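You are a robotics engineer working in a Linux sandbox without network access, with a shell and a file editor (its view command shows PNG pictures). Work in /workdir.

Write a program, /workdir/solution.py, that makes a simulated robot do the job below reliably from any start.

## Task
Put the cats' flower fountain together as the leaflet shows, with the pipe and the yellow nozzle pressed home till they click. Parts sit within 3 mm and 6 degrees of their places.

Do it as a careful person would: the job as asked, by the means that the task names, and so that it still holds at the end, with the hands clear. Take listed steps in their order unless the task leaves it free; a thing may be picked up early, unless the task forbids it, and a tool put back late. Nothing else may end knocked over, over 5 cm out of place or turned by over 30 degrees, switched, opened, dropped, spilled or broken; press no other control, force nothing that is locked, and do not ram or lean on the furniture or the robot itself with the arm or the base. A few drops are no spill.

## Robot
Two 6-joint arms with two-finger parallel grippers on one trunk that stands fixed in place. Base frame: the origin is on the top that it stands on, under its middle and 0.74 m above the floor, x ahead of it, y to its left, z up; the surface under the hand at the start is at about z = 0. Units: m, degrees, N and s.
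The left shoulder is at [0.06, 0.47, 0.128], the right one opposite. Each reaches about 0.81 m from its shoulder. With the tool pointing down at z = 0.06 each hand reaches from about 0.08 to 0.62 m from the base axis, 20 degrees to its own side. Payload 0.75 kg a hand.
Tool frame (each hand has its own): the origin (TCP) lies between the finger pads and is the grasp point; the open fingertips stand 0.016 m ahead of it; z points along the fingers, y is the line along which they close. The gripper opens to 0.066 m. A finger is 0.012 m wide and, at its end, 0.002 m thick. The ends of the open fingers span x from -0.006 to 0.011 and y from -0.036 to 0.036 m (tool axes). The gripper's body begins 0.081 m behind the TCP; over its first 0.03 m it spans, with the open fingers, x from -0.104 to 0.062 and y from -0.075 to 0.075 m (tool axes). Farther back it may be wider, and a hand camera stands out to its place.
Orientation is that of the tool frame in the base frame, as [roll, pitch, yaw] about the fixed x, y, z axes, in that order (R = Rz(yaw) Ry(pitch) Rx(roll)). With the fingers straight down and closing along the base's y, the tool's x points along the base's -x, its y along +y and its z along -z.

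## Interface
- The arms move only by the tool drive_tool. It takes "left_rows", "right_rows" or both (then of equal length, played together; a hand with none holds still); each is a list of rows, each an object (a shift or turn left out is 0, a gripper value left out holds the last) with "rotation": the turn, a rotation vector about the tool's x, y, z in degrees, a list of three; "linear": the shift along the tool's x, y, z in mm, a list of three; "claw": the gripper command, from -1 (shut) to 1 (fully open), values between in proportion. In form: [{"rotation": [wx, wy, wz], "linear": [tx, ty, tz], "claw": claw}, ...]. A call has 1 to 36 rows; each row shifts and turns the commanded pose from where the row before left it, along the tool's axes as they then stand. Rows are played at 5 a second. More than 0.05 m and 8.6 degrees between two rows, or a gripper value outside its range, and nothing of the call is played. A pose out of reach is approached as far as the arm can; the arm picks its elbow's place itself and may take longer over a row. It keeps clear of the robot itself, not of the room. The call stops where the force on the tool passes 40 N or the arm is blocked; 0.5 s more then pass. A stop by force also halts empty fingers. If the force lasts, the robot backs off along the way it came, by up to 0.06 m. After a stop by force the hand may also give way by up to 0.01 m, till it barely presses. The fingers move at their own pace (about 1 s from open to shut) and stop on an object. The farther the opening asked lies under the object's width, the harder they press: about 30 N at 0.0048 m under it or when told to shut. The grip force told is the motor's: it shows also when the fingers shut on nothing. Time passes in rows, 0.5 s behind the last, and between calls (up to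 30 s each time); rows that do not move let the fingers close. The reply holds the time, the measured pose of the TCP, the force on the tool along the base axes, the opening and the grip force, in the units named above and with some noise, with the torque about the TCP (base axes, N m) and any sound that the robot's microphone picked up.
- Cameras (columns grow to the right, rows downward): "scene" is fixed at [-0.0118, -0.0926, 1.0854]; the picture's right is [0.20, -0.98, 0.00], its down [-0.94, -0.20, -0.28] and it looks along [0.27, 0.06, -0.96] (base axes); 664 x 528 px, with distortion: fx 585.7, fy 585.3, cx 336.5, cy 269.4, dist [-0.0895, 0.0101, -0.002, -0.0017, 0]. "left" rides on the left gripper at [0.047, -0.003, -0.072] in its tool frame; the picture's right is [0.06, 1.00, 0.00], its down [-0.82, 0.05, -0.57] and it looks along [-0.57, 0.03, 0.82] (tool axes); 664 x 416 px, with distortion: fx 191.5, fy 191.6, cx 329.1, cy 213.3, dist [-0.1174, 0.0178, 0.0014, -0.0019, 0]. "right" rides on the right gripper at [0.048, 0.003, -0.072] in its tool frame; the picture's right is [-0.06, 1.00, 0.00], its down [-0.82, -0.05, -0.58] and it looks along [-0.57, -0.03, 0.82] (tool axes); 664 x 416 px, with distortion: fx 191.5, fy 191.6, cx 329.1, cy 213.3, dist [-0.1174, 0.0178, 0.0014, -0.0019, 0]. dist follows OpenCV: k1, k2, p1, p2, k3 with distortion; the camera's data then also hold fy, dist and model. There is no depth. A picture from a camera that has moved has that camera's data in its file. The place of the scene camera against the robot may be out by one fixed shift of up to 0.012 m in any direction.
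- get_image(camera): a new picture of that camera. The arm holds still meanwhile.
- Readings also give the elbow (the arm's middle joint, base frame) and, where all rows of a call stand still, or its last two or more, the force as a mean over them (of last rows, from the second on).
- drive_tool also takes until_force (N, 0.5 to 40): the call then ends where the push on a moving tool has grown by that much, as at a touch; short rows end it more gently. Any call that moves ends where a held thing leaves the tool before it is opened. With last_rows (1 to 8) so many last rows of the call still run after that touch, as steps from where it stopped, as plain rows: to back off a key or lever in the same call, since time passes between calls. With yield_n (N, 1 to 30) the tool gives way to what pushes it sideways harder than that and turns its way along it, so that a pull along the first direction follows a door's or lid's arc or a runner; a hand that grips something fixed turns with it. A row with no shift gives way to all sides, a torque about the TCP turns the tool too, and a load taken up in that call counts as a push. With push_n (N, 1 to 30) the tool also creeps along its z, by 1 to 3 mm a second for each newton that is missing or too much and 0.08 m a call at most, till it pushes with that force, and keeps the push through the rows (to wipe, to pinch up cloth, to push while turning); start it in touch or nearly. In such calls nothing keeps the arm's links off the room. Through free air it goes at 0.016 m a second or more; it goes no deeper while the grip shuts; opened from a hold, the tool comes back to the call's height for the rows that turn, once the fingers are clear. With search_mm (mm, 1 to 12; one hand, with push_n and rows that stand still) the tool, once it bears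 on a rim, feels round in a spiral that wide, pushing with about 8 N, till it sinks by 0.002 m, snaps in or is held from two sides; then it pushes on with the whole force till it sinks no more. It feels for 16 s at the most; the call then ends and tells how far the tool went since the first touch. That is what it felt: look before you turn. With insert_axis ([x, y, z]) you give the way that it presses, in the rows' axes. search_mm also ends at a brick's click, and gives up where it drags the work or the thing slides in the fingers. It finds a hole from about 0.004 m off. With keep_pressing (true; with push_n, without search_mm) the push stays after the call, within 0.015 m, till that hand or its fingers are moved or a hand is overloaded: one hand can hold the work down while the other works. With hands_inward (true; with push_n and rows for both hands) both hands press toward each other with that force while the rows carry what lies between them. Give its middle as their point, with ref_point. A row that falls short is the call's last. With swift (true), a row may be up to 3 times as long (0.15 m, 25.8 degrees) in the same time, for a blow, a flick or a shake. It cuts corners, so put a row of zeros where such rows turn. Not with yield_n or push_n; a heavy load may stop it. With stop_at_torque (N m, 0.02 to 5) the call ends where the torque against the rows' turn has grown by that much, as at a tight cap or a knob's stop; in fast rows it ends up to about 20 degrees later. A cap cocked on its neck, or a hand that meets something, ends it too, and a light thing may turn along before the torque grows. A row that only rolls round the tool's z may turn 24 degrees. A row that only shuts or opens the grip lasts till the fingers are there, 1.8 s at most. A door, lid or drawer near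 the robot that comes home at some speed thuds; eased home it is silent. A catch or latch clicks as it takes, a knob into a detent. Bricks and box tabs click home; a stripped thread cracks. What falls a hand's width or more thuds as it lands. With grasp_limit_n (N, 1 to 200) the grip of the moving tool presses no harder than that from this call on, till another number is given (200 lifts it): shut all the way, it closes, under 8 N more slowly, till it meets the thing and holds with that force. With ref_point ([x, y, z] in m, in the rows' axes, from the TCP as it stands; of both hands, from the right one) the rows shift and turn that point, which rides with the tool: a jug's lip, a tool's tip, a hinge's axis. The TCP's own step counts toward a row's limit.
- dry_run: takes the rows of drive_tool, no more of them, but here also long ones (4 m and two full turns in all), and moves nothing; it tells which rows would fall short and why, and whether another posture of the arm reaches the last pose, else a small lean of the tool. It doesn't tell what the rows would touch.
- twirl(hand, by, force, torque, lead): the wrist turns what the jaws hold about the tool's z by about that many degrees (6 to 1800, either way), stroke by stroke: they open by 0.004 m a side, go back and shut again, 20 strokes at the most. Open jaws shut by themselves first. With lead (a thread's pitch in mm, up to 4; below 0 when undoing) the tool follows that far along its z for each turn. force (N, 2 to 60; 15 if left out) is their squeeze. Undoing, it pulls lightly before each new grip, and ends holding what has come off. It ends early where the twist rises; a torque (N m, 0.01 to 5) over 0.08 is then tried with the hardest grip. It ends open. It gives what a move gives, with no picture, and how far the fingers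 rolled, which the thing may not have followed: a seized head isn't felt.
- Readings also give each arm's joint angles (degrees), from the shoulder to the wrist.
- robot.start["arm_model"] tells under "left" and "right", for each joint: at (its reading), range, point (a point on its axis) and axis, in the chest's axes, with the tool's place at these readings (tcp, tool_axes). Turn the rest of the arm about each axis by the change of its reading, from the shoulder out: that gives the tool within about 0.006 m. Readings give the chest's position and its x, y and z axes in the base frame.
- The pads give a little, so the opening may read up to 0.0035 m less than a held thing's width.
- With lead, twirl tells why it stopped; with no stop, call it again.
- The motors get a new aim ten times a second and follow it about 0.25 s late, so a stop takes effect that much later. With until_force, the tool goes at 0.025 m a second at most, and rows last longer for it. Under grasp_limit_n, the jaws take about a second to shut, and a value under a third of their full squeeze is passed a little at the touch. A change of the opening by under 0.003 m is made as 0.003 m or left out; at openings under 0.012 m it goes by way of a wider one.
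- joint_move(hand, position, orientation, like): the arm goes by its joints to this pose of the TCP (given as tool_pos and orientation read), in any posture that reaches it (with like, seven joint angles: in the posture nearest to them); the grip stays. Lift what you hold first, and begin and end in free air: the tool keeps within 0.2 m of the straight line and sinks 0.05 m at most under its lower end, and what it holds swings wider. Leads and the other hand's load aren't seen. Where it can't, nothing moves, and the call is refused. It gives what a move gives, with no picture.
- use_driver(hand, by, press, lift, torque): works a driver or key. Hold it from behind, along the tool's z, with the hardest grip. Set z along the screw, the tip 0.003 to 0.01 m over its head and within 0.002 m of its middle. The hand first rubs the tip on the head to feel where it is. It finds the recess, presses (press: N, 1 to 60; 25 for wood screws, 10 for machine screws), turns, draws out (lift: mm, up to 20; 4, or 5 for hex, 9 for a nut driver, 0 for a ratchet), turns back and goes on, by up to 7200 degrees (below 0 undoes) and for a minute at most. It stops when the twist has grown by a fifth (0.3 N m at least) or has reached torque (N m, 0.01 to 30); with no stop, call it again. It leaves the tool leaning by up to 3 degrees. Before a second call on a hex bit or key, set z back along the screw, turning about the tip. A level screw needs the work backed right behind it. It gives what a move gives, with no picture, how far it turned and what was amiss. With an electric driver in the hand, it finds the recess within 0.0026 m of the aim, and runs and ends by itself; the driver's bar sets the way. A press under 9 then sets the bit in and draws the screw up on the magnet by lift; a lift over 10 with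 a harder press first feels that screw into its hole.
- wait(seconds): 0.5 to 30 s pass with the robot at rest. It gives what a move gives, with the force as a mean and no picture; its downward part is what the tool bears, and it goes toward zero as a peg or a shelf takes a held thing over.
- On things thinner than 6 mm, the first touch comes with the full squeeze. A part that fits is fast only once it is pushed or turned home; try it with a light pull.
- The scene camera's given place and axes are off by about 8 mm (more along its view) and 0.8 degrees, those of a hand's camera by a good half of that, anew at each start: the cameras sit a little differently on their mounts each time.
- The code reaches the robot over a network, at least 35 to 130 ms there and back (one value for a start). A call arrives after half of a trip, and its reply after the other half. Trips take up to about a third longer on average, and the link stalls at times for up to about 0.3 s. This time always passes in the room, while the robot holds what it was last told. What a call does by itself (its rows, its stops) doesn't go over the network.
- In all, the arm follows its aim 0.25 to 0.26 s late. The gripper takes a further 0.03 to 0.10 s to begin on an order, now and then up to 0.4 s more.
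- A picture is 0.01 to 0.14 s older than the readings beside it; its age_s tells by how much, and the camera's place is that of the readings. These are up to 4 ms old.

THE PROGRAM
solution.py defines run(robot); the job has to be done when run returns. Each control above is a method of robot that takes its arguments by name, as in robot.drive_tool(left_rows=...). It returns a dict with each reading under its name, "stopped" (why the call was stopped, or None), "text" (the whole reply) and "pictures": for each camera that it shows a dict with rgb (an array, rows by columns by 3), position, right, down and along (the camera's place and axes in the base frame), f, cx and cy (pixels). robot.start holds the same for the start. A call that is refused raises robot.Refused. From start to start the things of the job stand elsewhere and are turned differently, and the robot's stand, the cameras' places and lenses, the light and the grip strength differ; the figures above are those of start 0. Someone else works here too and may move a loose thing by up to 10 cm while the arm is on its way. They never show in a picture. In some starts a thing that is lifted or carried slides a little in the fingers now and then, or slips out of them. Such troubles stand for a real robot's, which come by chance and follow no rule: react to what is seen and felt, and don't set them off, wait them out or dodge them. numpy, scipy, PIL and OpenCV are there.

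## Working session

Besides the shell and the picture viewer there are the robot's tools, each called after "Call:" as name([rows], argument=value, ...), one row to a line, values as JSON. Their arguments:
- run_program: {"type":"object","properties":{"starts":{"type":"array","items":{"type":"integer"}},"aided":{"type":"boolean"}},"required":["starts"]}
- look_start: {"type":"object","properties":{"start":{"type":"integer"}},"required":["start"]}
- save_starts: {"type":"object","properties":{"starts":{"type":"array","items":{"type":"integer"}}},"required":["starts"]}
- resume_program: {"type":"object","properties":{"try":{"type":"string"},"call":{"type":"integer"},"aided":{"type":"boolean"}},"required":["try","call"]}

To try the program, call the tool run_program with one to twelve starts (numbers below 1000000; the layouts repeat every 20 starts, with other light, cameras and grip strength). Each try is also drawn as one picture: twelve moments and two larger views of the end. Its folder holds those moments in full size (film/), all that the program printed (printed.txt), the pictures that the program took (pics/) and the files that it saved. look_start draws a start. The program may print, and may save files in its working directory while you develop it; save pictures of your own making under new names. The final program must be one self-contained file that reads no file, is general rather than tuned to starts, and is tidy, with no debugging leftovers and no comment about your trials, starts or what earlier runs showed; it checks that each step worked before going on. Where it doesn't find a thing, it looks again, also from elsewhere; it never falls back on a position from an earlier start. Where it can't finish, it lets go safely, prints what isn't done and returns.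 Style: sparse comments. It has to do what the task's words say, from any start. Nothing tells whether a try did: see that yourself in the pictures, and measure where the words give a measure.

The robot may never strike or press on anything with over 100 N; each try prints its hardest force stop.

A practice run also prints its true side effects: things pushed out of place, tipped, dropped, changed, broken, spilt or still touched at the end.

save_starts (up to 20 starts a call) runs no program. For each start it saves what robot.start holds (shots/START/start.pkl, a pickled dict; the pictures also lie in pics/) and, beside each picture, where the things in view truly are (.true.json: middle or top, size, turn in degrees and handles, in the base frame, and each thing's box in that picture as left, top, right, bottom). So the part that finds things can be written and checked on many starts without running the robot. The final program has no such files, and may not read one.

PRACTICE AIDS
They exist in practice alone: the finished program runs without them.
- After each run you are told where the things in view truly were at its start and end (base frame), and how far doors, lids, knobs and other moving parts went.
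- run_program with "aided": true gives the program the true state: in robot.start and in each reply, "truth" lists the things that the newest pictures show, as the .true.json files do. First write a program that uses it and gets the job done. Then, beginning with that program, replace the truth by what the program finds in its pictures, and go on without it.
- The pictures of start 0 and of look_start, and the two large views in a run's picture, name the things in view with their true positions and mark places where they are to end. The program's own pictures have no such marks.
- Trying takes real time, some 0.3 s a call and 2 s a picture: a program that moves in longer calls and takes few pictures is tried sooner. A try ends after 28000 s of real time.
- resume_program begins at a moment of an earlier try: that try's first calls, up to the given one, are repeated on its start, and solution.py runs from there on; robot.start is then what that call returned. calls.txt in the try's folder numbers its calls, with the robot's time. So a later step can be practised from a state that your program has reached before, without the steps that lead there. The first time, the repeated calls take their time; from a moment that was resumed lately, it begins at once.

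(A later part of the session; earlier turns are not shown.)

```bash
cd /workdir; cat src/p3_arm.py src/p4_eyes.py
```

```text
# ---------------------------------------------------------------- arms

class Joints(Frame):
    """The joints of an arm. Its errors are six offsets and the sag of the middle four."""

    def __init__(self, belief, start, name):
        model, chest = start['arm_model'][name], np.array(start['chest position']) * 1000
        used = [0, 1, 3, 4, 5, 6]
        self.zero, self.limits = np.array(model['at'])[used] * DEG, np.array(model['range'])[used] * DEG
        self.points, self.axes = np.array(model['point'])[used] * 1000 + chest, np.array(model['axis'])[used]
        self.axes /= norm(self.axes, axis=1)[:, None]
        self.tool = pose(Rotation.from_matrix(np.transpose(model['tool_axes'])).as_matrix(),
                         np.array(model['tcp']) * 1000 + chest)
        self.shoulder, self.wrist = self.points[1], carry(inv(self.tool), self.points[4])
        self.upper, self.fore = self.points[2] - self.shoulder, self.points[4] - self.points[2]
        self.error = np.array([0, 0, 0, 0, 0, 0, -0.4, -1, 0, 0]) * DEG
        self.q = self.zero
        base = Frame(belief, None, ONE, spread(4, 4, 0.35, 0.35))
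        super().__init__(belief, base, self.tool, np.array([1, 1, 2, 2.5, 2.5, 2.5, 0.6, 0.8, 0.5, 0.5]) * DEG)

    def forward(self, q):
        """The tool's pose, and the twist of each joint."""
        T, twists = ONE, np.zeros((6, 6))
        for k, (point, axis) in enumerate(zip(self.points, self.axes)):
            twists[3:, k] = T[:3, :3] @ axis
            twists[:3, k] = skew(carry(T, point)) @ twists[3:, k]
            R = spin(axis * (q[k] - self.zero[k]))
            T = T @ pose(R, point - R @ point)
        return T @ self.tool, twists

    def inverse(self, T):
        """The joint angles with the elbow up and the wrist bent down, and how near to a limit they are."""
        axes, q = self.axes, np.zeros(6)
        target = carry(T, self.wrist) - self.shoulder
        a, b = norm(self.upper), norm(self.fore)
        bend = np.arccos(np.clip((target @ target - a * a - b * b) / (2 * a * b), -1, 0.9999))
        q[2] = bend - angle_about(axes[2], self.upper, self.fore)
        q[0] = angle_about(axes[0], skew(axes[1]) @ Z, target)
        R = spin(axes[0] * q[0])
        q[1] = angle_about(axes[1], self.upper + spin(axes[2] * q[2]) @ self.fore, R.T @ target)
        R = (R @ spin(axes[1] * (q[1] + q[2]))).T @ T[:3, :3] @ self.tool[:3, :3].T
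        fore, last = self.fore / b, axes[5] * np.sign(axes[5] @ self.tool[:3, 2])
        q[4] = np.arccos(np.clip(fore @ R @ last, -1, 1)) - angle_about(axes[4], fore, last)
        q[3] = angle_about(axes[3], spin(axes[4] * q[4]) @ last, R @ last)
        R = (spin(axes[3] * q[3]) @ spin(axes[4] * q[4])).T @ R
        q[5] = angle_about(axes[5], self.tool[:3, 0], R @ self.tool[:3, 0])
        q = wrap(q + self.zero, 2 * np.pi)
        room = np.minimum(q - self.limits[:, 0], self.limits[:, 1] - q).min()
        return q, min(room, bend - 12 * DEG, q[4] - 12 * DEG, 100 * DEG - abs(q[3])) / DEG

    def bent(self, q):
        T, twists = self.forward(q)
        lever = (twists[:3] + skew(T[:3, 3]).T @ twists[3:])[2] / 400
        spring = np.hstack([np.eye(6), np.diag(lever)[:, 1:5]])
        T, twists = self.forward(q + spring @ self.error)
        return T, twists @ spring

    def set(self, q):
        self.q = q
        self.T, self.twists = self.bent(q)

    def correct(self, change):
        self.error = self.error + change
        self.set(self.q)

    def locate(self):
        W, J = self.parent.locate()
        J[:, self.slot] += adjoint(W) @ self.twists
        return W @ self.T, J


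def between(A, B, t):
    change = as_twist(inv(A) @ B)
    return pose(A[:3, :3] @ spin(change[3:] * t), A[:3, 3] + t * (B[:3, 3] - A[:3, 3]))


def row(A, B):
    change = as_twist(inv(A) @ B)
    return {'linear': change[:3].tolist(), 'rotation': (change[3:] / DEG).tolist()}


class Arm:
    PLAY = np.array([0.3, 0.55, 0.5, 0.1, 0.1, 0.3]) * DEG
    STIFFNESS = np.array([250, 250, 300, 75, 75, 30]) * 1000.0
    DRIFT = spread(0.35, 0.35, 0.1, 0.1)

    def __init__(self, robot, belief, name, on_reply):
        self.robot, self.name, self.on_reply = robot, name, on_reply
        self.joints = Joints(belief, robot.start, name)
        self.tool = Frame(belief, self.joints, ONE, self.DRIFT)
        self.side = np.sign(self.joints.shoulder[1])
        self.read(robot.start)
        self.aim, self.bias = self.joints.q, np.zeros(6)
        self.mount = inv(self.reading) @ Picture(robot.start['pictures'][name]).pose
        self.camera = Frame(belief, self.tool, self.mount, spread(3.5, 3.5, 0.4, 0.4))
        self.camera.name, self.camera.arm = name, self
        self.load = None

    def read(self, reply):
        get = lambda key: np.array(reply[f'{self.name}_{key}'])
        self.width, self.force = float(get('width')) * 1000, get('force')
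        self.now_at(pose(Rotation.from_euler('xyz', get('orientation'), degrees=True).as_matrix(),
                         get('tool_pos') * 1000))

    def now_at(self, reading):
        """Takes a reading; what the arm's model leaves unexplained changes as it moves."""
        before, self.reading = self.joints.T, reading
        self.joints.set(self.joints.inverse(reading)[0])
        keep = np.exp(-apart(before, self.joints.T) / 150)
        P, slot = self.tool.belief.P, self.tool.slot
        P[slot] *= keep
        P[:, slot] *= keep
        self.tool.T = as_pose(keep * as_twist(self.tool.T))
        self.tool.loosen(self.DRIFT * np.sqrt(1 - keep ** 2))

    def doubt(self):
        self.joints.loosen(np.full(10, 0.25 * DEG))
        self.camera.loosen(spread(0.5, 0.5, 0.1, 0.1))
        self.tool.loosen(spread(1, 1, 0.3, 0.3))

    def angles(self, goal):
        """The joint readings at which the tool truly has this pose, and their room to the limits."""
        goal = inv(self.joints.parent.world) @ goal @ inv(self.tool.T)
        reading = goal @ inv(self.joints.T) @ self.reading
        for _ in range(3):
            q, room = self.joints.inverse(reading)
            reading = goal @ inv(self.joints.bent(q)[0]) @ self.joints.forward(q)[0]
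        return self.joints.inverse(reading)

    def balls(self, tool=None, q=None):
        """Centres and radii of balls that cover the hand and the arm."""
        tool, q = (self.tool.world, self.joints.q) if tool is None else (tool, q)
        joints = self.joints
        change = (q - joints.zero)[:, None] * joints.axes
        elbow = joints.shoulder + spin(change[0]) @ spin(change[1]) @ joints.upper
        corners = [joints.shoulder, elbow, carry(tool, joints.wrist), carry(tool, -125 * Z)]
        links = np.vstack([np.linspace(a, b, 8) for a, b in zip(corners, corners[1:])])
        hand = hand_points(self.width)
        radii = np.interp(hand[:, 2], (-80, 16), (13, 2.5))
        return np.vstack([carry(tool, hand), links]), np.concatenate([radii, np.full(len(links), 45)])

    def drive(self, rows, **options):
        for first in range(0, len(rows), 36):
            reply = self.robot.drive_tool(**{self.name + '_rows': rows[first:first + 36]}, **options)
            self.on_reply(reply)
            if reply['stopped']:
                self.aim = self.joints.q
                break
        return reply

    def steer(self, aims):
        """Gives the motors these joint angles as their aims, one after the other."""
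        rows, before = [], self.joints.forward(self.aim)[0]
        for self.aim in aims:
            after = self.joints.forward(self.aim)[0]
            change = as_twist(inv(before) @ after)
            count = int(max(norm(change[:3]) / 45, norm(change[3:]) / (8.3 * DEG))) + 1
            poses = [between(before, after, k / count) for k in range(count + 1)]
            rows += [row(a, b) for a, b in zip(poses, poses[1:])]
            before = after
        return self.drive(rows + [{}, {}])

    def follow(self, path, touching=False, gain=None):
        """Moves through joint angles, leading each joint by its friction's play."""
        start = here = self.joints.q
        slack, aims = np.zeros(6), []
        for q in path:
            moving = abs(q - here) > 0.04 * DEG
            slack = np.where(moving, np.sign(q - here) * self.PLAY, slack)
            here = np.where(moving, q, here)
            aims.append(here + slack + self.bias)
        reply = self.steer(aims)
        if not reply['stopped'] and not touching:
            gain = gain or np.interp(abs(here - start).max() / DEG, (1, 15), (0.4, 1))
            self.bias = np.clip(self.bias + gain * (here - self.joints.q), -2 * DEG, 2 * DEG)
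        return reply

    def slide(self, goal, pace=8, **options):
        """Moves the tool along a straight line, by about `pace` a row."""
        start = self.tool.world
        count = int(apart(start, goal) / pace) + 1
        return self.follow([self.angles(between(start, goal, (k + 1) / count))[0] for k in range(count)], **options)

    def stroke(self, goal, gain):
        """Draws back from a pose and comes down to it, each joint always from the same side."""
        back = self.angles(shift(z=7) @ goal)[0] + np.array([0.7, 0, 0, 0, 0, 0.8]) * DEG
        near, last = (self.angles(shift(z=height) @ goal)[0] for height in (3, 0))
        self.follow([back, back, (back + near) / 2, near, (near + last) / 2, last], gain=gain)

    def press(self, start, enough, most=32):
        """Presses down ever harder, and keeps the tool under its pose `start` against its urge to swerve."""
        lead, first = self.bias.copy(), self.tool.world[2, 3]
        for force in range(9, 50, 3):
            T, twists = self.joints.forward(self.joints.q)
            sag = (twists[:3] + skew(T[:3, 3]).T @ twists[3:])[2] / self.STIFFNESS
            q = self.angles(shift(z=self.tool.world[2, 3] - start[2, 3]) @ start)[0]
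            lead += (q - self.joints.q) * (0.2, 0, 0, 0.6, 0.6, 0.3)
            reply = self.steer([q + lead - force * sag] * 2)
            if enough() or reply['stopped'] or self.force[2] > most or first - self.tool.world[2, 3] > 12:
                break
        self.steer([(self.aim + self.joints.q + self.bias) / 2, self.joints.q + self.bias - 2 * sag])

    def feel(self):
        """Feels round for a hole under the load."""
        self.drive([{}] * 5, push_n=4, search_mm=4, insert_axis=(-self.tool.world[2, :3]).tolist())
        self.aim = self.joints.q

    def settle(self, goal, within=1.0, point=np.zeros(3), tries=3):
        for _ in range(tries):
            miss = carry(self.tool.world, point) - carry(goal, point)
            if norm(miss * (1, 1, 0.6)) < within and norm(as_twist(inv(goal) @ self.tool.world)[3:]) < within * DEG:
                break
            self.slide(goal)

    def route(self, start, goal):
        """Poses on the way: the wrist goes straight while the tool turns about the vertical."""
        joints = self.joints
        q0, q1 = joints.inverse(start)[0], joints.inverse(goal)[0]
        turns = (q1 - q0)[[0, 5]] @ np.sign(joints.axes[[0, 5], 2]) / DEG
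        yaw = turns + wrap(yaw_of(goal @ inv(start)) - turns)
        wrists = carry(start, joints.wrist), carry(goal, joints.wrist)
        length = max(norm(wrists[1] - wrists[0]) / 32, norm(goal[:3, 3] - start[:3, 3]) / 32, abs(yaw) / 5.5,
                     norm(as_twist(inv(start) @ goal)[3:]) / (5.5 * DEG))
        poses = []
        for t in np.linspace(0, 1, int(length) + 4)[1:]:
            t = t - 0.4 * np.sin(2 * np.pi * t) / (2 * np.pi)
            T = turn(Z, t * yaw) @ between(start, turn(Z, -yaw) @ goal, t)
            poses.append(pose(T[:3, :3], wrists[0] + t * (wrists[1] - wrists[0]) - T[:3, :3] @ joints.wrist))
        return poses

    def travel(self, goal):
        reply = self.follow([self.angles(T)[0] for T in self.route(self.tool.world, goal)])
        if reply['stopped']:
            raise Trouble(f'the {self.name} arm was stopped: {reply["stopped"]}')

    def grip(self, width, squeeze=200):
        self.drive([{'claw': float(np.clip(width / 33 - 1, -1, 1))}, {}, {}], grasp_limit_n=squeeze)


# ---------------------------------------------------------------- looking

WORK_ZONE = np.array([(110, -600), (520, 600)])
TRAY_FLOOR = 5


class Eyes:
    def __init__(self, robot, belief, arms, parts):
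        self.robot, self.belief, self.arms, self.parts = robot, belief, arms, parts
        self.scene = Frame(belief, None, Picture(robot.start['pictures']['scene']).pose, spread(7, 10, 0.7, 0.7))
        self.scene.name, self.scene.arm = 'scene', None
        self.random = np.random.default_rng(0)

    def shoot(self, camera):
        picture = Picture(self.robot.get_image(camera=camera.name)['pictures'][camera.name])
        picture.camera, picture.seen, picture.missed = camera, {}, []
        if camera.arm:
            camera.arm.now_at(picture.pose @ inv(camera.arm.mount))
            picture.bare = picture.clear.copy()
            picture.mask_fingers(inv(camera.T), camera.arm.width)
        return picture

    def viewer(self, picture, part):
        """A function from the part's pose before the camera to those of its edges that show."""
        camera = inv(picture.camera.world)
        others = [(other.shape, camera @ other.world) for other in self.parts if other.there and other is not part]
        balls = [arm.balls() for arm in self.arms if arm is not picture.camera.arm]
        centres, radii = carry(camera, np.vstack([b[0] for b in balls])), np.concatenate([b[1] for b in balls])

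        def in_line(points, centres, radii):
            length = norm(points, axis=1, keepdims=True)
            along = points / length @ centres.T
            nearest = along.clip(0, length)
            return (centres ** 2).sum(1) - 2 * nearest * along + nearest ** 2 < radii ** 2

        def visible(T):
            edges = part.shape.edges
            edges = edges[faces(edges, T[None])[0] & picture.shows(carry(T, edges[:, :3]))]
            points, middle = carry(T, edges[:, :3]), carry(T, part.shape.middle)[None]
            near = in_line(middle, centres, radii + part.shape.size)[0]
            hidden = in_line(points, centres[near], radii[near]).any(1)
            for shape, W in others + [(part.shape, T)]:
                if in_line(middle, carry(W, shape.middle)[None], shape.size + part.shape.size).any():
                    hidden |= shape.hides(carry(inv(W), points), inv(W)[:3, 3], -0.5 if W is T else 1.3)
            return edges[~hidden]

        return visible

    def climb(self, picture, edges, poses, blur, shake, most=120):
        """The best of many poses, bettered in ever sharper pictures. `shake` moves one by about a pixel."""
        edges = edges[faces(edges, poses[:60]).mean(0) > 0.12]
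        edges = edges[self.random.permutation(len(edges))[:most]]
        scores = np.concatenate([picture.scores(edges, some, blur) for some in np.array_split(poses, len(poses) // 3000 + 1)])
        poses = poses[np.argsort(-scores)[:30]]
        while blur > 0.9:
            twists = self.random.standard_normal((len(poses), 30, 6)) @ shake.T * blur * 0.6
            twists[:, 0] = 0
            poses, blur = np.repeat(poses, 30, 0) @ as_poses(twists.reshape(-1, 6)), blur / 1.6
            scores = picture.scores(edges, poses, blur).reshape(-1, 30)
            best = np.arange(len(scores)) * 30 + scores.argmax(1)
            poses = poses[np.concatenate([np.argsort(-scores.ravel())[:10], best[np.argsort(-scores.max(1))[:20]]])]
        return poses

    @staticmethod
    def floor(picture, shape, T):
        """The part of a fit's error that no number of edge points averages out."""
        ray = carry(T, shape.middle)
        pixel = norm(ray) / picture.focal[0]
        along = T[:3, :3].T @ ray / shape.size * 0.12 * pixel
        covariance = np.diag(np.repeat([0.1 + 0.08 * pixel, 0.15 * pixel / shape.size + 0.05 * DEG], 3) ** 2)
        covariance[:3, :3] += np.outer(along, along)
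        return covariance

    def fit(self, picture, part, tries=1):
        """Fits a part near where it is believed to be; None if too little of it would show."""
        expected, covariance = self.belief.expect(part, picture.camera)
        floor = self.floor(picture, part.shape, expected)
        visible = self.viewer(picture, part)
        edges = visible(expected)
        if len(edges) < 18:
            return None
        uv = picture.project(carry(expected, edges[:, :3]))
        extent = np.sqrt(uv.var(0).sum())
        if extent < 2.5:
            return None
        root = np.linalg.cholesky(covariance + floor)
        draw = lambda count: expected @ as_poses(self.random.standard_normal((count, 6)) @ root.T * 1.2)
        stray = np.sqrt(np.mean([(picture.project(carry(T, edges[:, :3])) - uv) ** 2 for T in draw(20)]))
        starts = [expected] if stray < 3 else []
        for k in range(tries if stray > 1 else 0):
            blur = 1.6 ** round(np.log(np.clip(min(stray / (3 + 2 * k), extent / 4), 1, 7)) / np.log(1.6))
            starts.append(self.climb(picture, edges, draw(min(int(200 * stray), 3000)), blur, root / stray)[0])
        fits = [Fit(picture, visible, start, expected, covariance + floor) for start in starts]
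        fit = max(fits, key=lambda fit: fit.merit - 0.002 * fit.surprise ** 2)
        fit.floor = floor
        fit.good = fit.merit > np.interp(stray, (1.5, 5), (0.42, 0.52)) and fit.surprise < 4.8
        return fit

    def accept(self, picture, part, fit):
        self.belief.fuse(part, picture.camera, fit.pose, fit.information, fit.force, fit.floor)
        picture.seen[part] = fit

    def doubt(self, picture, part, fit):
        """Allows that the part has moved or the arm is not where it seems, if that fits clearly better."""
        before = self.belief.P.copy()
        part.loosen(PLAY[part.state])
        if part.root is not part and all(other.root is not part.root for other in picture.seen):
            part.root.loosen(PLAY[part.root.state])
        if picture.camera.arm and not picture.seen and part.state != 'held':
            picture.camera.arm.doubt()
        wide = self.fit(picture, part, 3)
        margin = -0.02 if fit.surprise > 4.8 else 0.06 if part.state in ('held', 'put') else 0.15 + 8 / (fit.count + 1)
        if wide and wide.good and wide.merit > max(0.55, fit.merit + margin):
            return wide
        self.belief.P = before
        return fit

    def look(self, camera, *wanted):
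        """Takes a picture and updates the belief by all known parts in it, the clearest first."""
        picture = self.shoot(camera)
        fits = {part: self.fit(picture, part) for part in self.parts if part.there and part.shape.colour}
        for part in sorted(filter(fits.get, fits), key=lambda part: -fits[part].merit * fits[part].count ** 0.15):
            fit = self.fit(picture, part) if picture.seen else fits[part]
            if fit and not (fit.good and fit.quality > 0.75):
                if part in wanted and fit.count > 25 or fit.count > 100 and not fit.good and not picture.seen:
                    fit = self.doubt(picture, part, fit)
            if fit and fit.good:
                self.accept(picture, part, fit)
            elif fit and fit.count > 30 and fit.quality < 0.35:
                picture.missed.append(part)
        return picture

    def turned(self, picture, part):
        """By how many edge points the part fits better when it is turned half round."""
        met = []
        for _ in range(2):
            fit = self.fit(picture, part)
            met.append(fit.met.sum() if fit and fit.count else 0)
            part.move(turn(Z, 180))
        return met[1] - met[0]

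    def calibrate(self, arm):
        """Finds the hand camera's mount from the open fingers in its picture."""
        picture = self.shoot(arm.camera)
        picture.clear, edges = picture.bare, finger_edges(arm.width)
        expected, covariance = self.belief.expect(arm.tool, arm.camera)
        root = np.linalg.cholesky(covariance)
        poses = expected @ as_poses(self.random.standard_normal((3000, 6)) @ root.T * 1.2)
        start = self.climb(picture, edges, poses, 1.6 ** 3, root / 8)[0]
        floor = np.diag(spread(0.2, 0.3, 0.15, 0.15) ** 2)
        fit = Fit(picture, lambda T: edges, start, expected, covariance + floor)
        if fit.quality > 0.6:
            self.belief.fuse(arm.tool, arm.camera, fit.pose, fit.information, fit.force, floor)
        return fit

    def find(self, picture, part):
        """Looks for a part all over the picture, where its colour shows."""
        shape, camera = part.shape, picture.camera.world
        height, size = shape.anchor
        pixel = (camera[2, 3] - height) / picture.focal[0]
        like = cv2.GaussianBlur(picture.likeness(KEYS.index(shape.colour)), (0, 0), max(1, 0.4 * size / pixel))
        v, u = np.nonzero((like * picture.clear)[::2, ::2] > 0.3)
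        if len(u) < 2:
            return None
        rays = picture.rays(np.column_stack([u, v]) * 2.0) @ camera[:3, :3].T
        places = camera[:3, 3] + rays * (height + TRAY_FLOOR - camera[2, 3]) / rays[:, 2:].clip(None, -0.01)
        chance = like[2 * v, 2 * u] ** 3 * ((places[:, :2] > WORK_ZONE[0]) & (places[:, :2] < WORK_ZONE[1])).all(1)
        for other in self.parts:
            if other.there and other is not part and other.shape.colour:
                chance *= other.shape.distance(carry(inv(other.world), places * (1, 1, 0) + 8 * Z)) > 3
        if not chance.any():
            return None
        count = 20000
        twists = np.zeros((count, 6))
        twists[:, :2] = places[self.random.choice(len(u), count, p=chance / chance.sum()), :2]
        twists[:, :2] += self.random.normal(0, 0.25 * size, (count, 2))
        twists[:, 2] = TRAY_FLOOR * (part.name != 'basin')
        twists[:, 5] = np.arctan2(*(camera[:2, 3] - twists[:, :2]).T[::-1]) + self.random.uniform(0, shape.period * DEG, count)
        edges = shape.edges
        blur = 1.6 ** round(np.log(np.clip(shape.size / pixel / 16, 1.6, 4)) / np.log(1.6))
        shake = np.diag([1, 1, 0, 0, 0, bool(shape.period) / shape.size]) * pixel
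        poses = camera @ self.climb(picture, edges, inv(camera) @ as_poses(twists), blur, shake)
        return self.choose(picture, part, poses)

    def find_tray(self, picture, tray, part):
        """Looks for the rim of the tray that a part lies on."""
        camera = picture.camera.world
        twists = self.random.uniform(-1, 1, (12000, 6)) * spread(65, 0, 0, 2)
        poses = inv(camera) @ level(shift(z=-part.world[2, 3]) @ part.world) @ as_poses(twists)
        shake = np.diag([1, 1, 0, 0, 0, 1 / 200]) * camera[2, 3] / picture.focal[0]
        tray.T, tray.known = camera @ self.climb(picture, tray.shape.edges, poses, 1.6, shake, 400)[0], True

    def choose(self, picture, part, poses):
        """Adopts the best fitting of several resting poses, if it fits well."""
        starts = []
        for T in poses:
            if len(starts) < 4 and all(norm(T[:3, 3] - S[:3, 3]) > 8 for S in starts):
                starts.append(T)
        if part.shape.period == 360:
            starts += [T @ turn(Z, 180) for T in starts]
        sigma = spread(8, 2 * (part.name != 'basin') + 0.2, 0.1, 6 * bool(part.shape.period) + 0.1)
        best = None
        for T in starts:
            part.reset(None, T, sigma)
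            expected, covariance = self.belief.expect(part, picture.camera)
            floor = self.floor(picture, part.shape, expected)
            fit = Fit(picture, self.viewer(picture, part), expected, expected, covariance + floor)
            fit.floor, fit.start = floor, T
            if best is None or fit.merit > best.merit:
                best = fit
        part.known = best.merit > 0.5
        if part.known:
            part.reset(None, best.start, sigma)
            self.accept(picture, part, best)
        return best
```

```bash
cd /workdir; cat src/p5_plan.py src/p6_task.py
```

```text
# ---------------------------------------------------------------- planning

DOWN = turn(Y, 180)
PAD = np.array([2.5, 0, 8])
ROUND = range(0, 360, 15)

# Heights of the grip on the part, the best first, and its width by the hand's yaw.
GRIPS = {
    'pump': ((24,), {0: 34, 90: 40, 180: 34, 270: 40}),
    'sponge': ((24,), {0: 34, 180: 34}),
    'pipe': ((38, 52, 66, 82), dict.fromkeys(ROUND, 12)),
    'holder': ((21,), dict.fromkeys(ROUND, 27)),
    'filter': ((19.5,), {90: 13, 270: 13, 0: 27, 180: 27}),
    'cover': ((22,), dict.fromkeys(ROUND, 38)),
    'flower': ((15,), dict.fromkeys(range(0, 360, 60), 50)),
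    'nozzle': ((12,), dict.fromkeys(ROUND, 21.6)),
}
FIXTURES = [disc(50, (0, 400)), *[disc(r, (0, h), at=(60, y)) for y in (470, -470) for r, h in ((100, 40), (65, 200))]]


class Grasp:
    def __init__(self, part, height, yaw, lean):
        heights, widths = GRIPS[part.name]
        self.height, self.yaw, self.lean, self.width = height, yaw, lean, widths[yaw]
        self.opening, self.squeeze = min(66, self.width + 14), 8 if part.name == 'sponge' else 200
        self.cost = abs(lean) / 25 + (height - heights[0]) / 12
        self.T = shift(z=height) @ turn(Z, yaw) @ turn(Y, -lean) @ DOWN @ shift(*-PAD)


class Planner:
    def __init__(self, arms, parts):
        self.arms, self.parts = arms, parts

    def others(self, part):
        return [other for other in self.parts if other.known and other is not part and other.state != 'held']

    def clearance(self, points, part):
        gaps = [block.distance(points).min() for block in FIXTURES] + [points[:, 2].min() + 2]
        for other in self.others(part):
            local = carry(inv(other.world), points)
            near = local[norm(local - other.shape.middle, axis=1) < other.shape.size + 15]
            if len(near):
                gaps.append(other.shape.distance(near).min())
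        return min(gaps)

    def ceiling(self, part):
        """The height above which a load passes over everything."""
        return max([carry(other.world, other.shape.hull)[:, 2].max() for other in self.others(part)] + [105]) + 18

    def above(self, part, place):
        return shift(z=max(25, self.ceiling(part) - carry(place, part.shape.hull)[:, 2].min())) @ place

    def cost(self, arm, part, grasp, place):
        """How awkward it is to hold the part at this place and above it."""
        room = min(arm.angles(T @ grasp.T)[1] for T in (place, self.above(part, place)))
        if room < 3:
            return np.inf
        gap = self.clearance(carry(place @ grasp.T, hand_points(grasp.opening)), part)
        if gap < 1.5:
            return np.inf
        twist = abs(arm.angles(place @ grasp.T)[0][[3, 5]]) / DEG
        return max(0, 30 - room) ** 2 / 60 + max(0, 10 - gap) ** 2 / 10 + twist @ (0.02, 0.005) + grasp.cost

    def grasps(self, part):
        grasps = [Grasp(part, *how) for how in itertools.product(*GRIPS[part.name], (-10, 0, 10, 20, 30, 38, 45))]
        return [g for g in grasps if part.shape.distance(carry(g.T, hand_points(g.opening))).min() > 0.5]

    def plan(self, part, seat):
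        """An arm, a grasp and where to take the part: to its seat, or to where it can be taken anew."""
        grasps, period = self.grasps(part), part.shape.period or 15
        puts = {(arm, g): self.cost(arm, part, g, seat) for arm in self.arms for g in grasps}
        options = [(np.inf, None, None, None)]
        if part.state == 'held':
            arm = self.arms[part is self.arms[1].load]
            arm.grasp.T, picks = inv(part.T), {(arm, arm.grasp): 4}
            places = [seat @ turn(Z, yaw) for yaw in range(0, 360, period)]
            options += [(self.cost(arm, part, arm.grasp, place), arm, arm.grasp, place) for place in places]
        else:
            picks = {(arm, g): self.cost(arm, part, g, part.world) for arm in self.arms for g in grasps}
            options += [(cost + puts[arm, h], arm, g, seat) for (arm, g), cost in picks.items() for h in grasps
                        if (h.height, h.lean) == (g.height, g.lean) and (h.yaw - g.yaw) % period == 0]
        best = min(options, key=lambda option: option[0])
        first, second = min(picks, key=picks.get), min(puts, key=puts.get)
        detour = picks[first] + puts[second] + 8
        if detour < best[0] and part.name != 'pipe':
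            for x, y, yaw in itertools.product(range(150, 300, 30), range(-200, 201, 40), range(0, 360, 30)):
                place = shift(x, y) @ turn(Z, yaw)
                if self.clearance(carry(place, part.shape.hull) + 3 * Z, part) < 4.9:
                    continue
                cost = detour + self.cost(first[0], part, first[1], place)
                if cost < best[0]:
                    cost += self.cost(second[0], part, second[1], place)
                if cost < best[0]:
                    best = (cost, *first, place)
        if best[1] is None:
            raise Trouble(f'no hand can take the {part.name} to its place')
        return best[1:]

    def gap(self, arm, tool, busy):
        """The gap between an arm with its tool at this pose and some balls."""
        centres, radii = arm.balls(tool, arm.angles(tool)[0])
        return (cdist(centres, busy[0]) - radii[:, None] - busy[1]).min()

    def lookout(self, arm, target, busy, slant):
        """A pose from which a hand sees the target at about this slant without being in the way."""
        bearing = np.arctan2(*(target - arm.joints.shoulder)[1::-1]) / DEG
        best = (np.inf, None)
        for aside, pitch, distance in itertools.product(range(-45, 46, 15), (-8, 0, 8, 16), (210, 240, 280, 330)):
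            view = shift(*target) @ turn(Z, bearing + aside) @ turn(Y, -slant - pitch) @ shift(z=distance)
            tool = view @ turn(Y, 14) @ DOWN @ shift(*-arm.mount[:3, 3])
            cost = distance / 20 + abs(aside) / 15 + abs(pitch) / 6
            if (cost < best[0] and tool[2, 3] > self.ceiling(None) + 20 and arm.angles(tool)[1] > 8
                    and self.gap(arm, tool, busy) > 30 and self.clearance(carry(tool, hand_points(66)), None) > 30):
                best = (cost, tool)
        return best[1]


# ---------------------------------------------------------------- the job

# A part's place in the basin, and how far above it the part meets what guides it.
SEATS = {
    'pump': ((8, 0, 6), 8),
    'sponge': ((47, 0, 6), 8),
    'pipe': ((0, 0, 36), 11),
    'holder': ((0, 0, 54), 80),
    'filter': ((56.5, 0, 3.9), 5),
    'cover': ((0, 0, 79), 53),
    'flower': ((0, 0, 107), 27),
    'nozzle': ((0, 0, 126), 9),
}
THREADED = ('holder', 'cover', 'flower', 'nozzle')
CLICKING = ('pipe', 'nozzle')
ASIDE = [(0, 0), (0, 0), (1.3, 0), (-1.3, 0), (0, 1.3), (0, -1.3), (1.6, 1.6), (-1.6, -1.6), (1.6, -1.6), (-1.6, 1.6)]


class Job:
    def __init__(self, robot):
        self.robot, self.belief = robot, Belief()
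        self.arms = [Arm(robot, self.belief, name, self.on_reply) for name in ('left', 'right')]
        names = 'basin pump sponge pipe holder filter filter cover flower nozzle tray tray cup'.split()
        self.parts = [Part(self.belief, name) for name in names]
        self.basin, self.pump, _, self.pipe, self.holder, _, _, self.cover = self.parts[:8]
        self.steps, self.trays, self.cup = self.parts[1:10], self.parts[10:12], self.parts[12]
        self.eyes = Eyes(robot, self.belief, self.arms, self.parts)
        self.planner = Planner(self.arms, self.parts)
        self.done, self.clicks = [], 0

    def on_reply(self, reply):
        self.clicks += str(reply.get('heard')).count('snap')
        for arm in self.arms:
            arm.read(reply)

    def other(self, arm):
        return self.arms[arm is self.arms[0]]

    # Moving and looking

    def rise(self, arm):
        lowest = carry(arm.tool.world, hand_points(arm.width))[:, 2].min()
        if arm.load:
            lowest = min(lowest, carry(arm.load.world, arm.load.shape.hull)[:, 2].min())
        missing = self.planner.ceiling(arm.load) - lowest
        if missing > 4:
            arm.slide(shift(z=missing) @ arm.tool.world, 18)

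    def go(self, arm, goal):
        if apart(goal, arm.tool.world) > 12:
            self.rise(arm)
            arm.travel(goal)

    def rest(self, *arms):
        for arm in arms:
            self.go(arm, shift(280, 440 * arm.side, 240) @ DOWN)

    def view(self, target, slant, *wanted):
        """Looks at a place with the nearest free hand that can."""
        for arm in sorted(self.arms, key=lambda arm: -arm.side * target[1]):
            if not arm.load:
                self.rest(self.other(arm))
                tool = self.planner.lookout(arm, target, self.other(arm).balls(), slant)
                if tool is not None:
                    self.go(arm, tool)
                    return self.eyes.look(arm.camera, *wanted)
        return self.eyes.look(self.eyes.scene)

    def search(self, parts):
        """Looks for parts from above, then from ever more places, till a hand's camera has seen each."""
        hints = [part.middle[:2] for part in parts + self.trays if part.known]
        hints += itertools.product((290, 400, 190), (0, 150, -150, 300, -300, 450, -450))
        views = [(np.append(xy, 10), slant) for slant in (12, 32) for xy in hints]
        for part in parts:
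            part.known = False
        self.rest(*self.arms)
        picture = self.eyes.look(self.eyes.scene)
        for _ in range(12):
            for part in parts:
                if not part.known:
                    self.eyes.find(picture, part)
            parts = [part for part in parts if not (picture.camera.arm and picture.sure(part))]
            if not parts:
                return
            found = [part for part in parts if part.known]
            target, slant = (found[0].middle, 12) if found else views.pop(0)
            picture = self.view(target, slant, *found)
            if found and found[0] not in picture.seen:
                found[0].known = False
        raise RuntimeError('not found: ' + ', '.join(part.name for part in parts))

    def orient(self, part):
        """Settles which way round a part stands whose outline is the same both ways."""
        votes = 0
        for slant in (None, 8, 20, 0, 30):
            picture = self.eyes.look(self.eyes.scene) if slant is None else self.view(part.middle, slant, part)
            votes += self.eyes.turned(picture, part)
            if slant is not None and abs(votes) > 25:
                break
        if votes > 0:
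            part.move(turn(Z, 180))

    def survey(self):
        for arm in self.arms:
            self.eyes.calibrate(arm)
        self.search([self.cover, self.holder, self.basin])
        self.rest(*self.arms)
        picture = self.eyes.look(self.eyes.scene)
        for tray, part in zip(self.trays, (self.cover, self.holder)):
            self.eyes.find_tray(picture, tray, part)
        self.orient(self.basin)
        self.search(sorted((part for part in self.steps if not part.known), key=lambda part: -part.shape.size))
        self.cup.parent, self.cup.known = self.pipe, True
        self.orient(self.pump)

    def find_fountain(self):
        """Finds the basin again, with all that is in it."""
        top = self.cover if self.cover in self.done else self.basin
        family = [part for part in self.parts if part.root is self.basin and part.known]
        before, relative = top.world, inv(top.world) @ self.basin.world
        probe = Part(self.belief, top.name)
        probe.T, probe.known = before, True
        self.parts.append(probe)
        self.basin.known = False
        try:
            self.search([probe])
        finally:
            self.parts.remove(probe)
            self.basin.known = True
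        place = probe.world @ turn(Z, 180 * (abs(wrap(yaw_of(probe.world) - yaw_of(before))) > 90))
        self.basin.reset(None, level(shift(z=-(place @ relative)[2, 3]) @ place @ relative), spread(3, 0.2, 0.1, 2))
        self.view(self.basin.middle, 12, *family)

    # Taking

    def fetch(self, part):
        """Takes a part and lifts it."""
        arm, grasp, _ = self.planner.plan(part, self.seat(part))
        self.rest(self.other(arm))
        self.go(arm, self.planner.above(part, part.world) @ grasp.T)
        arm.grip(grasp.opening)
        lift = self.planner.above(part, part.world)[2, 3] - part.world[2, 3]
        for k, height in enumerate((min(45, lift), 12, 0, 0)):
            picture = self.eyes.look(arm.camera, part)
            if part in picture.missed or k == 0 and part not in picture.seen:
                self.rise(arm)
                self.lose(part)
                raise Trouble(f'the {part.name} is not where it was')
            if k < 3:
                arm.slide(shift(z=height) @ part.world @ grasp.T, 12)
        arm.settle(part.world @ grasp.T, 1.2, PAD)
        self.eyes.look(arm.camera, part)
        arm.grip(0, grasp.squeeze)
        if not 0.55 * grasp.width < arm.width < grasp.width + 5:
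            arm.grip(grasp.opening)
            raise Trouble(f'the grip on the {part.name} failed')
        self.hold(arm, part, grasp)
        arm.slide(shift(z=25) @ arm.tool.world, 5)
        self.inspect(arm, [arm.camera])
        self.rise(arm)

    def hold(self, arm, part, grasp):
        """Closing has centred the part between the fingers and set it square to them."""
        if self.cup.parent is part:
            self.cup.attach(None)
        arm.load, arm.grasp, arm.held_width, part.state = part, grasp, arm.width, 'held'
        part.shape = SHAPES.get('squeezed ' + part.name, part.shape)
        part.attach(arm.tool)
        part.loosen(spread(0.7, 0.5, 1.5, 1.5))
        closing, pad = grasp.T[:3, 1], carry(grasp.T, PAD)
        ways = [np.append(closing, np.cross(pad, closing)) / 0.2, np.append((0, 0, 0), np.cross(Z, closing)) / (0.5 * DEG)]
        if len(GRIPS[part.name][1]) < len(ROUND):
            ways.append(np.append((0, 0, 0), Z) / (0.7 * DEG))
        self.belief.fuse(part, arm.tool, inv(grasp.T), np.transpose(ways) @ ways, np.zeros(6), np.zeros((6, 6)))

    def lose(self, part):
        part.attach(None)
        part.state, part.shape = 'lost', SHAPES[part.name]

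    def check_grip(self, arm):
        if arm.load and arm.width < 0.6 * arm.held_width:
            part, arm.load = arm.load, None
            self.lose(part)
            raise Trouble(f'the {part.name} has slipped out of the fingers')

    def inspect(self, arm, cameras, *wanted):
        """Looks how the load lies in the fingers."""
        self.check_grip(arm)
        arm.load.loosen(spread(0.2, 0.2, 0.3, 0.25))
        pictures = []
        for camera in cameras:
            clear = any(picture.sure(arm.load, 0.68) for picture in pictures)
            pictures.append(self.eyes.look(camera, *wanted, *([] if clear else [arm.load])))
        return pictures

    # Putting

    def seat(self, part):
        place = SEATS[part.name][0]
        if part.name == 'filter':
            return self.holder.world @ turn(Z, 180 * (self.steps.index(part) % 2)) @ shift(*place)
        return self.basin.world @ shift(*place)

    def depth(self, part):
        return part.world[2, 3] - self.seat(part)[2, 3]

    def goal(self, part, height):
        """The tool's pose that holds the part this far above its seat."""
        T = shift(z=height) @ level(self.seat(part)) @ turn(Z, part.turned)
        if part.name in THREADED:
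            axis = carry(self.pipe.world, Z * (T[2, 3] - self.pipe.world[2, 3]).clip(0, 98))
            guided = np.interp(SEATS[part.name][1] - height, (12, 30), (1, 0.3))
            T[:2, 3] += guided * (axis - T[:3, 3])[:2]
        elif part is self.pipe:
            T[:2, 3] = carry(self.pump.world, np.array([-8, 0, 41]))[:2]
        return shift(*part.aside) @ T @ inv(part.T)

    def post(self, arm, part, high):
        """Sets the other hand where its camera sees the part go in."""
        helper, low = self.other(arm), self.goal(part, 0)
        poses, hull = [high, low] + arm.route(arm.tool.world, high), part.shape.hull
        balls = [arm.balls(T, arm.angles(T)[0]) for T in poses] + [(carry(T @ part.T, hull), np.full(len(hull), 5)) for T in poses]
        target = (self.goal(part, SEATS[part.name][1]) @ part.T)[:3, 3]
        tool = self.planner.lookout(helper, target, [np.concatenate(some) for some in zip(*balls)], 55)
        if tool is None:
            self.rest(helper)
            return []
        self.go(helper, tool)
        self.eyes.look(helper.camera, self.basin)
        return [helper.camera]

    def watch(self, arm, cameras, strict=False):
        family = [self.basin] + self.done
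        pictures = self.inspect(arm, cameras, *family)
        if strict and not any(picture.sure(part) for picture in pictures for part in family):
            pictures.append(self.eyes.look(self.eyes.scene, *family))
        seen = [part for picture in pictures for part in family if part in picture.seen]
        missed = [part for picture in pictures for part in family if part in picture.missed]
        if not seen and (strict or missed) or strict and len(missed) > len(seen):
            self.basin.state = 'lost'
            raise Trouble('the basin is not where it was')

    def put(self, part, arm):
        mouth, cameras = SEATS[part.name][1], [arm.camera]
        part.aside = (0, 0)
        high = self.planner.above(part, self.goal(part, 0) @ part.T) @ inv(part.T)
        if part.name in THREADED + CLICKING:
            self.rise(arm)
            cameras += self.post(arm, part, high)
        else:
            self.rest(self.other(arm))
        self.go(arm, high)
        self.watch(arm, cameras, True)
        for height in (mouth + 16, mouth + 6):
            arm.slide(self.goal(part, height), 8)
            self.watch(arm, cameras)
        for attempt, part.aside in enumerate(ASIDE):
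            self.align(part, arm, mouth + 3.5)
            if self.insert(part, arm, cameras, attempt):
                return self.release(arm, self.basin)
            arm.slide(shift(z=max(2, mouth + 6 - self.depth(part))) @ arm.tool.world, 3, touching=True)
            arm.load.loosen(spread(0.5, 0.7, 1.5, 1))
            self.watch(arm, cameras)
        raise Trouble(f'the {part.name} does not go in')

    def align(self, part, arm, height):
        """Brings the part over its place in like strokes, in which the joints' friction repeats."""
        goal = self.goal(part, height)
        for k in range(5):
            arm.stroke(goal, 1 / (k + 1.5))
            miss = (arm.tool.world @ part.T - goal @ part.T)[:3, 3]
            if norm(miss * (1, 1, 0.15)) < 0.6 + 0.15 * k:
                return

    def lower(self, part, arm, end):
        """Lowers a part step by step; False if it bears on something first."""
        height = self.depth(part)
        while height > end:
            height = max(end, height - (6 if 9 < height < SEATS[part.name][1] - 5 else 3))
            arm.slide(self.goal(part, height), 1.5, touching=True)
            self.check_grip(arm)
            if self.depth(part) - height > (3 if arm.force[2] > 7 else 6.5):
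                return False
        return True

    def insert(self, part, arm, cameras, attempt):
        if part.name in ('holder', 'cover'):
            if not self.lower(part, arm, 37 if part is self.holder else 13):
                return False
            self.watch(arm, cameras)
        self.lower(part, arm, -5)
        if self.depth(part) > 3.5 and attempt % 3 == 1 and part.name in ('pump', 'pipe', 'filter'):
            arm.feel()
        if part.name in CLICKING and self.depth(part) < (5 if part is self.pipe else 11):
            self.press(part, arm)
            arm.load.loosen(spread(0.5, 1.5, 1.5, 1))
        self.inspect(arm, cameras)
        return self.depth(part) < 2.8

    def press(self, part, arm):
        """Presses straight down, ever harder, till it clicks."""
        due = CLICKING.index(part.name) + 1
        arm.press(self.goal(part, 0), lambda: self.clicks >= due)

    def release(self, arm, parent):
        part, opening, arm.load = arm.load, arm.grasp.opening, None
        part.attach(parent)
        part.loosen(spread(0.7, 1, 1, 1.5))
        part.state, part.shape = 'put', SHAPES[part.name]
        arm.grip(opening)
        if arm.width < opening - 4:
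            arm.slide(shift(z=6) @ arm.tool.world, 2)
            arm.grip(opening)
        arm.slide(shift(z=30) @ arm.tool.world, 6)
        part.loosen(spread(0.5, 0.7, 0.7, 1))
        pictures = [self.eyes.look(arm.camera, part)]
        self.rise(arm)
        return pictures + [self.eyes.look(arm.camera, part)]

    def set_down(self, part, arm, place):
        self.rest(self.other(arm))
        self.go(arm, self.planner.above(part, place) @ inv(part.T))
        self.inspect(arm, [arm.camera])
        arm.slide(shift(z=8) @ place @ inv(part.T), 12)
        arm.slide(shift(z=-2) @ place @ inv(part.T), 2, touching=True)
        self.release(arm, None)
        part.state = 'loose'

    # Checking

    def astray(self, part):
        T, period = inv(self.seat(part)) @ part.world, part.shape.period
        return (norm(T[:2, 3]) > 3.5 or abs(T[2, 3]) > 2.2 or tilt_of(T) > (2.2 if part.shape.size > 60 else 4.5)
                or bool(period) and abs(wrap(yaw_of(T), period)) > 4.5)

    def seated(self, part, pictures):
        """Whether the pictures show the part in its place; in doubt, more are taken."""
        for slant in (25, 45):
            if any(picture.sure(part) for picture in pictures) and not self.astray(part):
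                break
            pictures = pictures + [self.view(part.middle, slant, part)]
        if not any(part in picture.seen for picture in pictures):
            self.lose(part)
            return False
        if self.astray(part):
            return False
        T = inv(self.basin.world) @ self.seat(part)
        T = shift(*T[:3, 3]) @ turn(Z, yaw_of(part.T))
        information = np.diag(spread(1.3, 0.4, 1 if part.name in CLICKING else 0.4, 1e3) ** -2)
        self.belief.fuse(part, self.basin, T, information, np.zeros(6), np.zeros((6, 6)))
        part.state = 'seated'
        return True

    def advance(self, part):
        """Takes the part one step nearer to its place; True once it sits there."""
        if self.basin.state == 'lost':
            self.find_fountain()
            self.basin.state = 'loose'
        if part.state == 'lost':
            self.search([part])
            part.state = 'loose'
        if part.state != 'held':
            self.fetch(part)
        seat = self.seat(part)
        arm, _, place = self.planner.plan(part, seat)
        if place[2, 3] < 1:
            self.set_down(part, arm, place)
            return False
        part.turned = yaw_of(place) - yaw_of(seat)
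        return self.seated(part, self.put(part, arm))

    def install(self, part):
        for _ in range(8):
            try:
                for arm in self.arms:
                    self.check_grip(arm)
                if self.advance(part):
                    return self.done.append(part)
            except Trouble as trouble:
                print(f'{part.name}: {trouble}')
        raise Trouble(f'the {part.name} would not go into its place')

    def work(self):
        self.survey()
        for part in self.steps:
            self.install(part)
        self.rest(*self.arms)


def run(robot):
    Job(robot).work()
```

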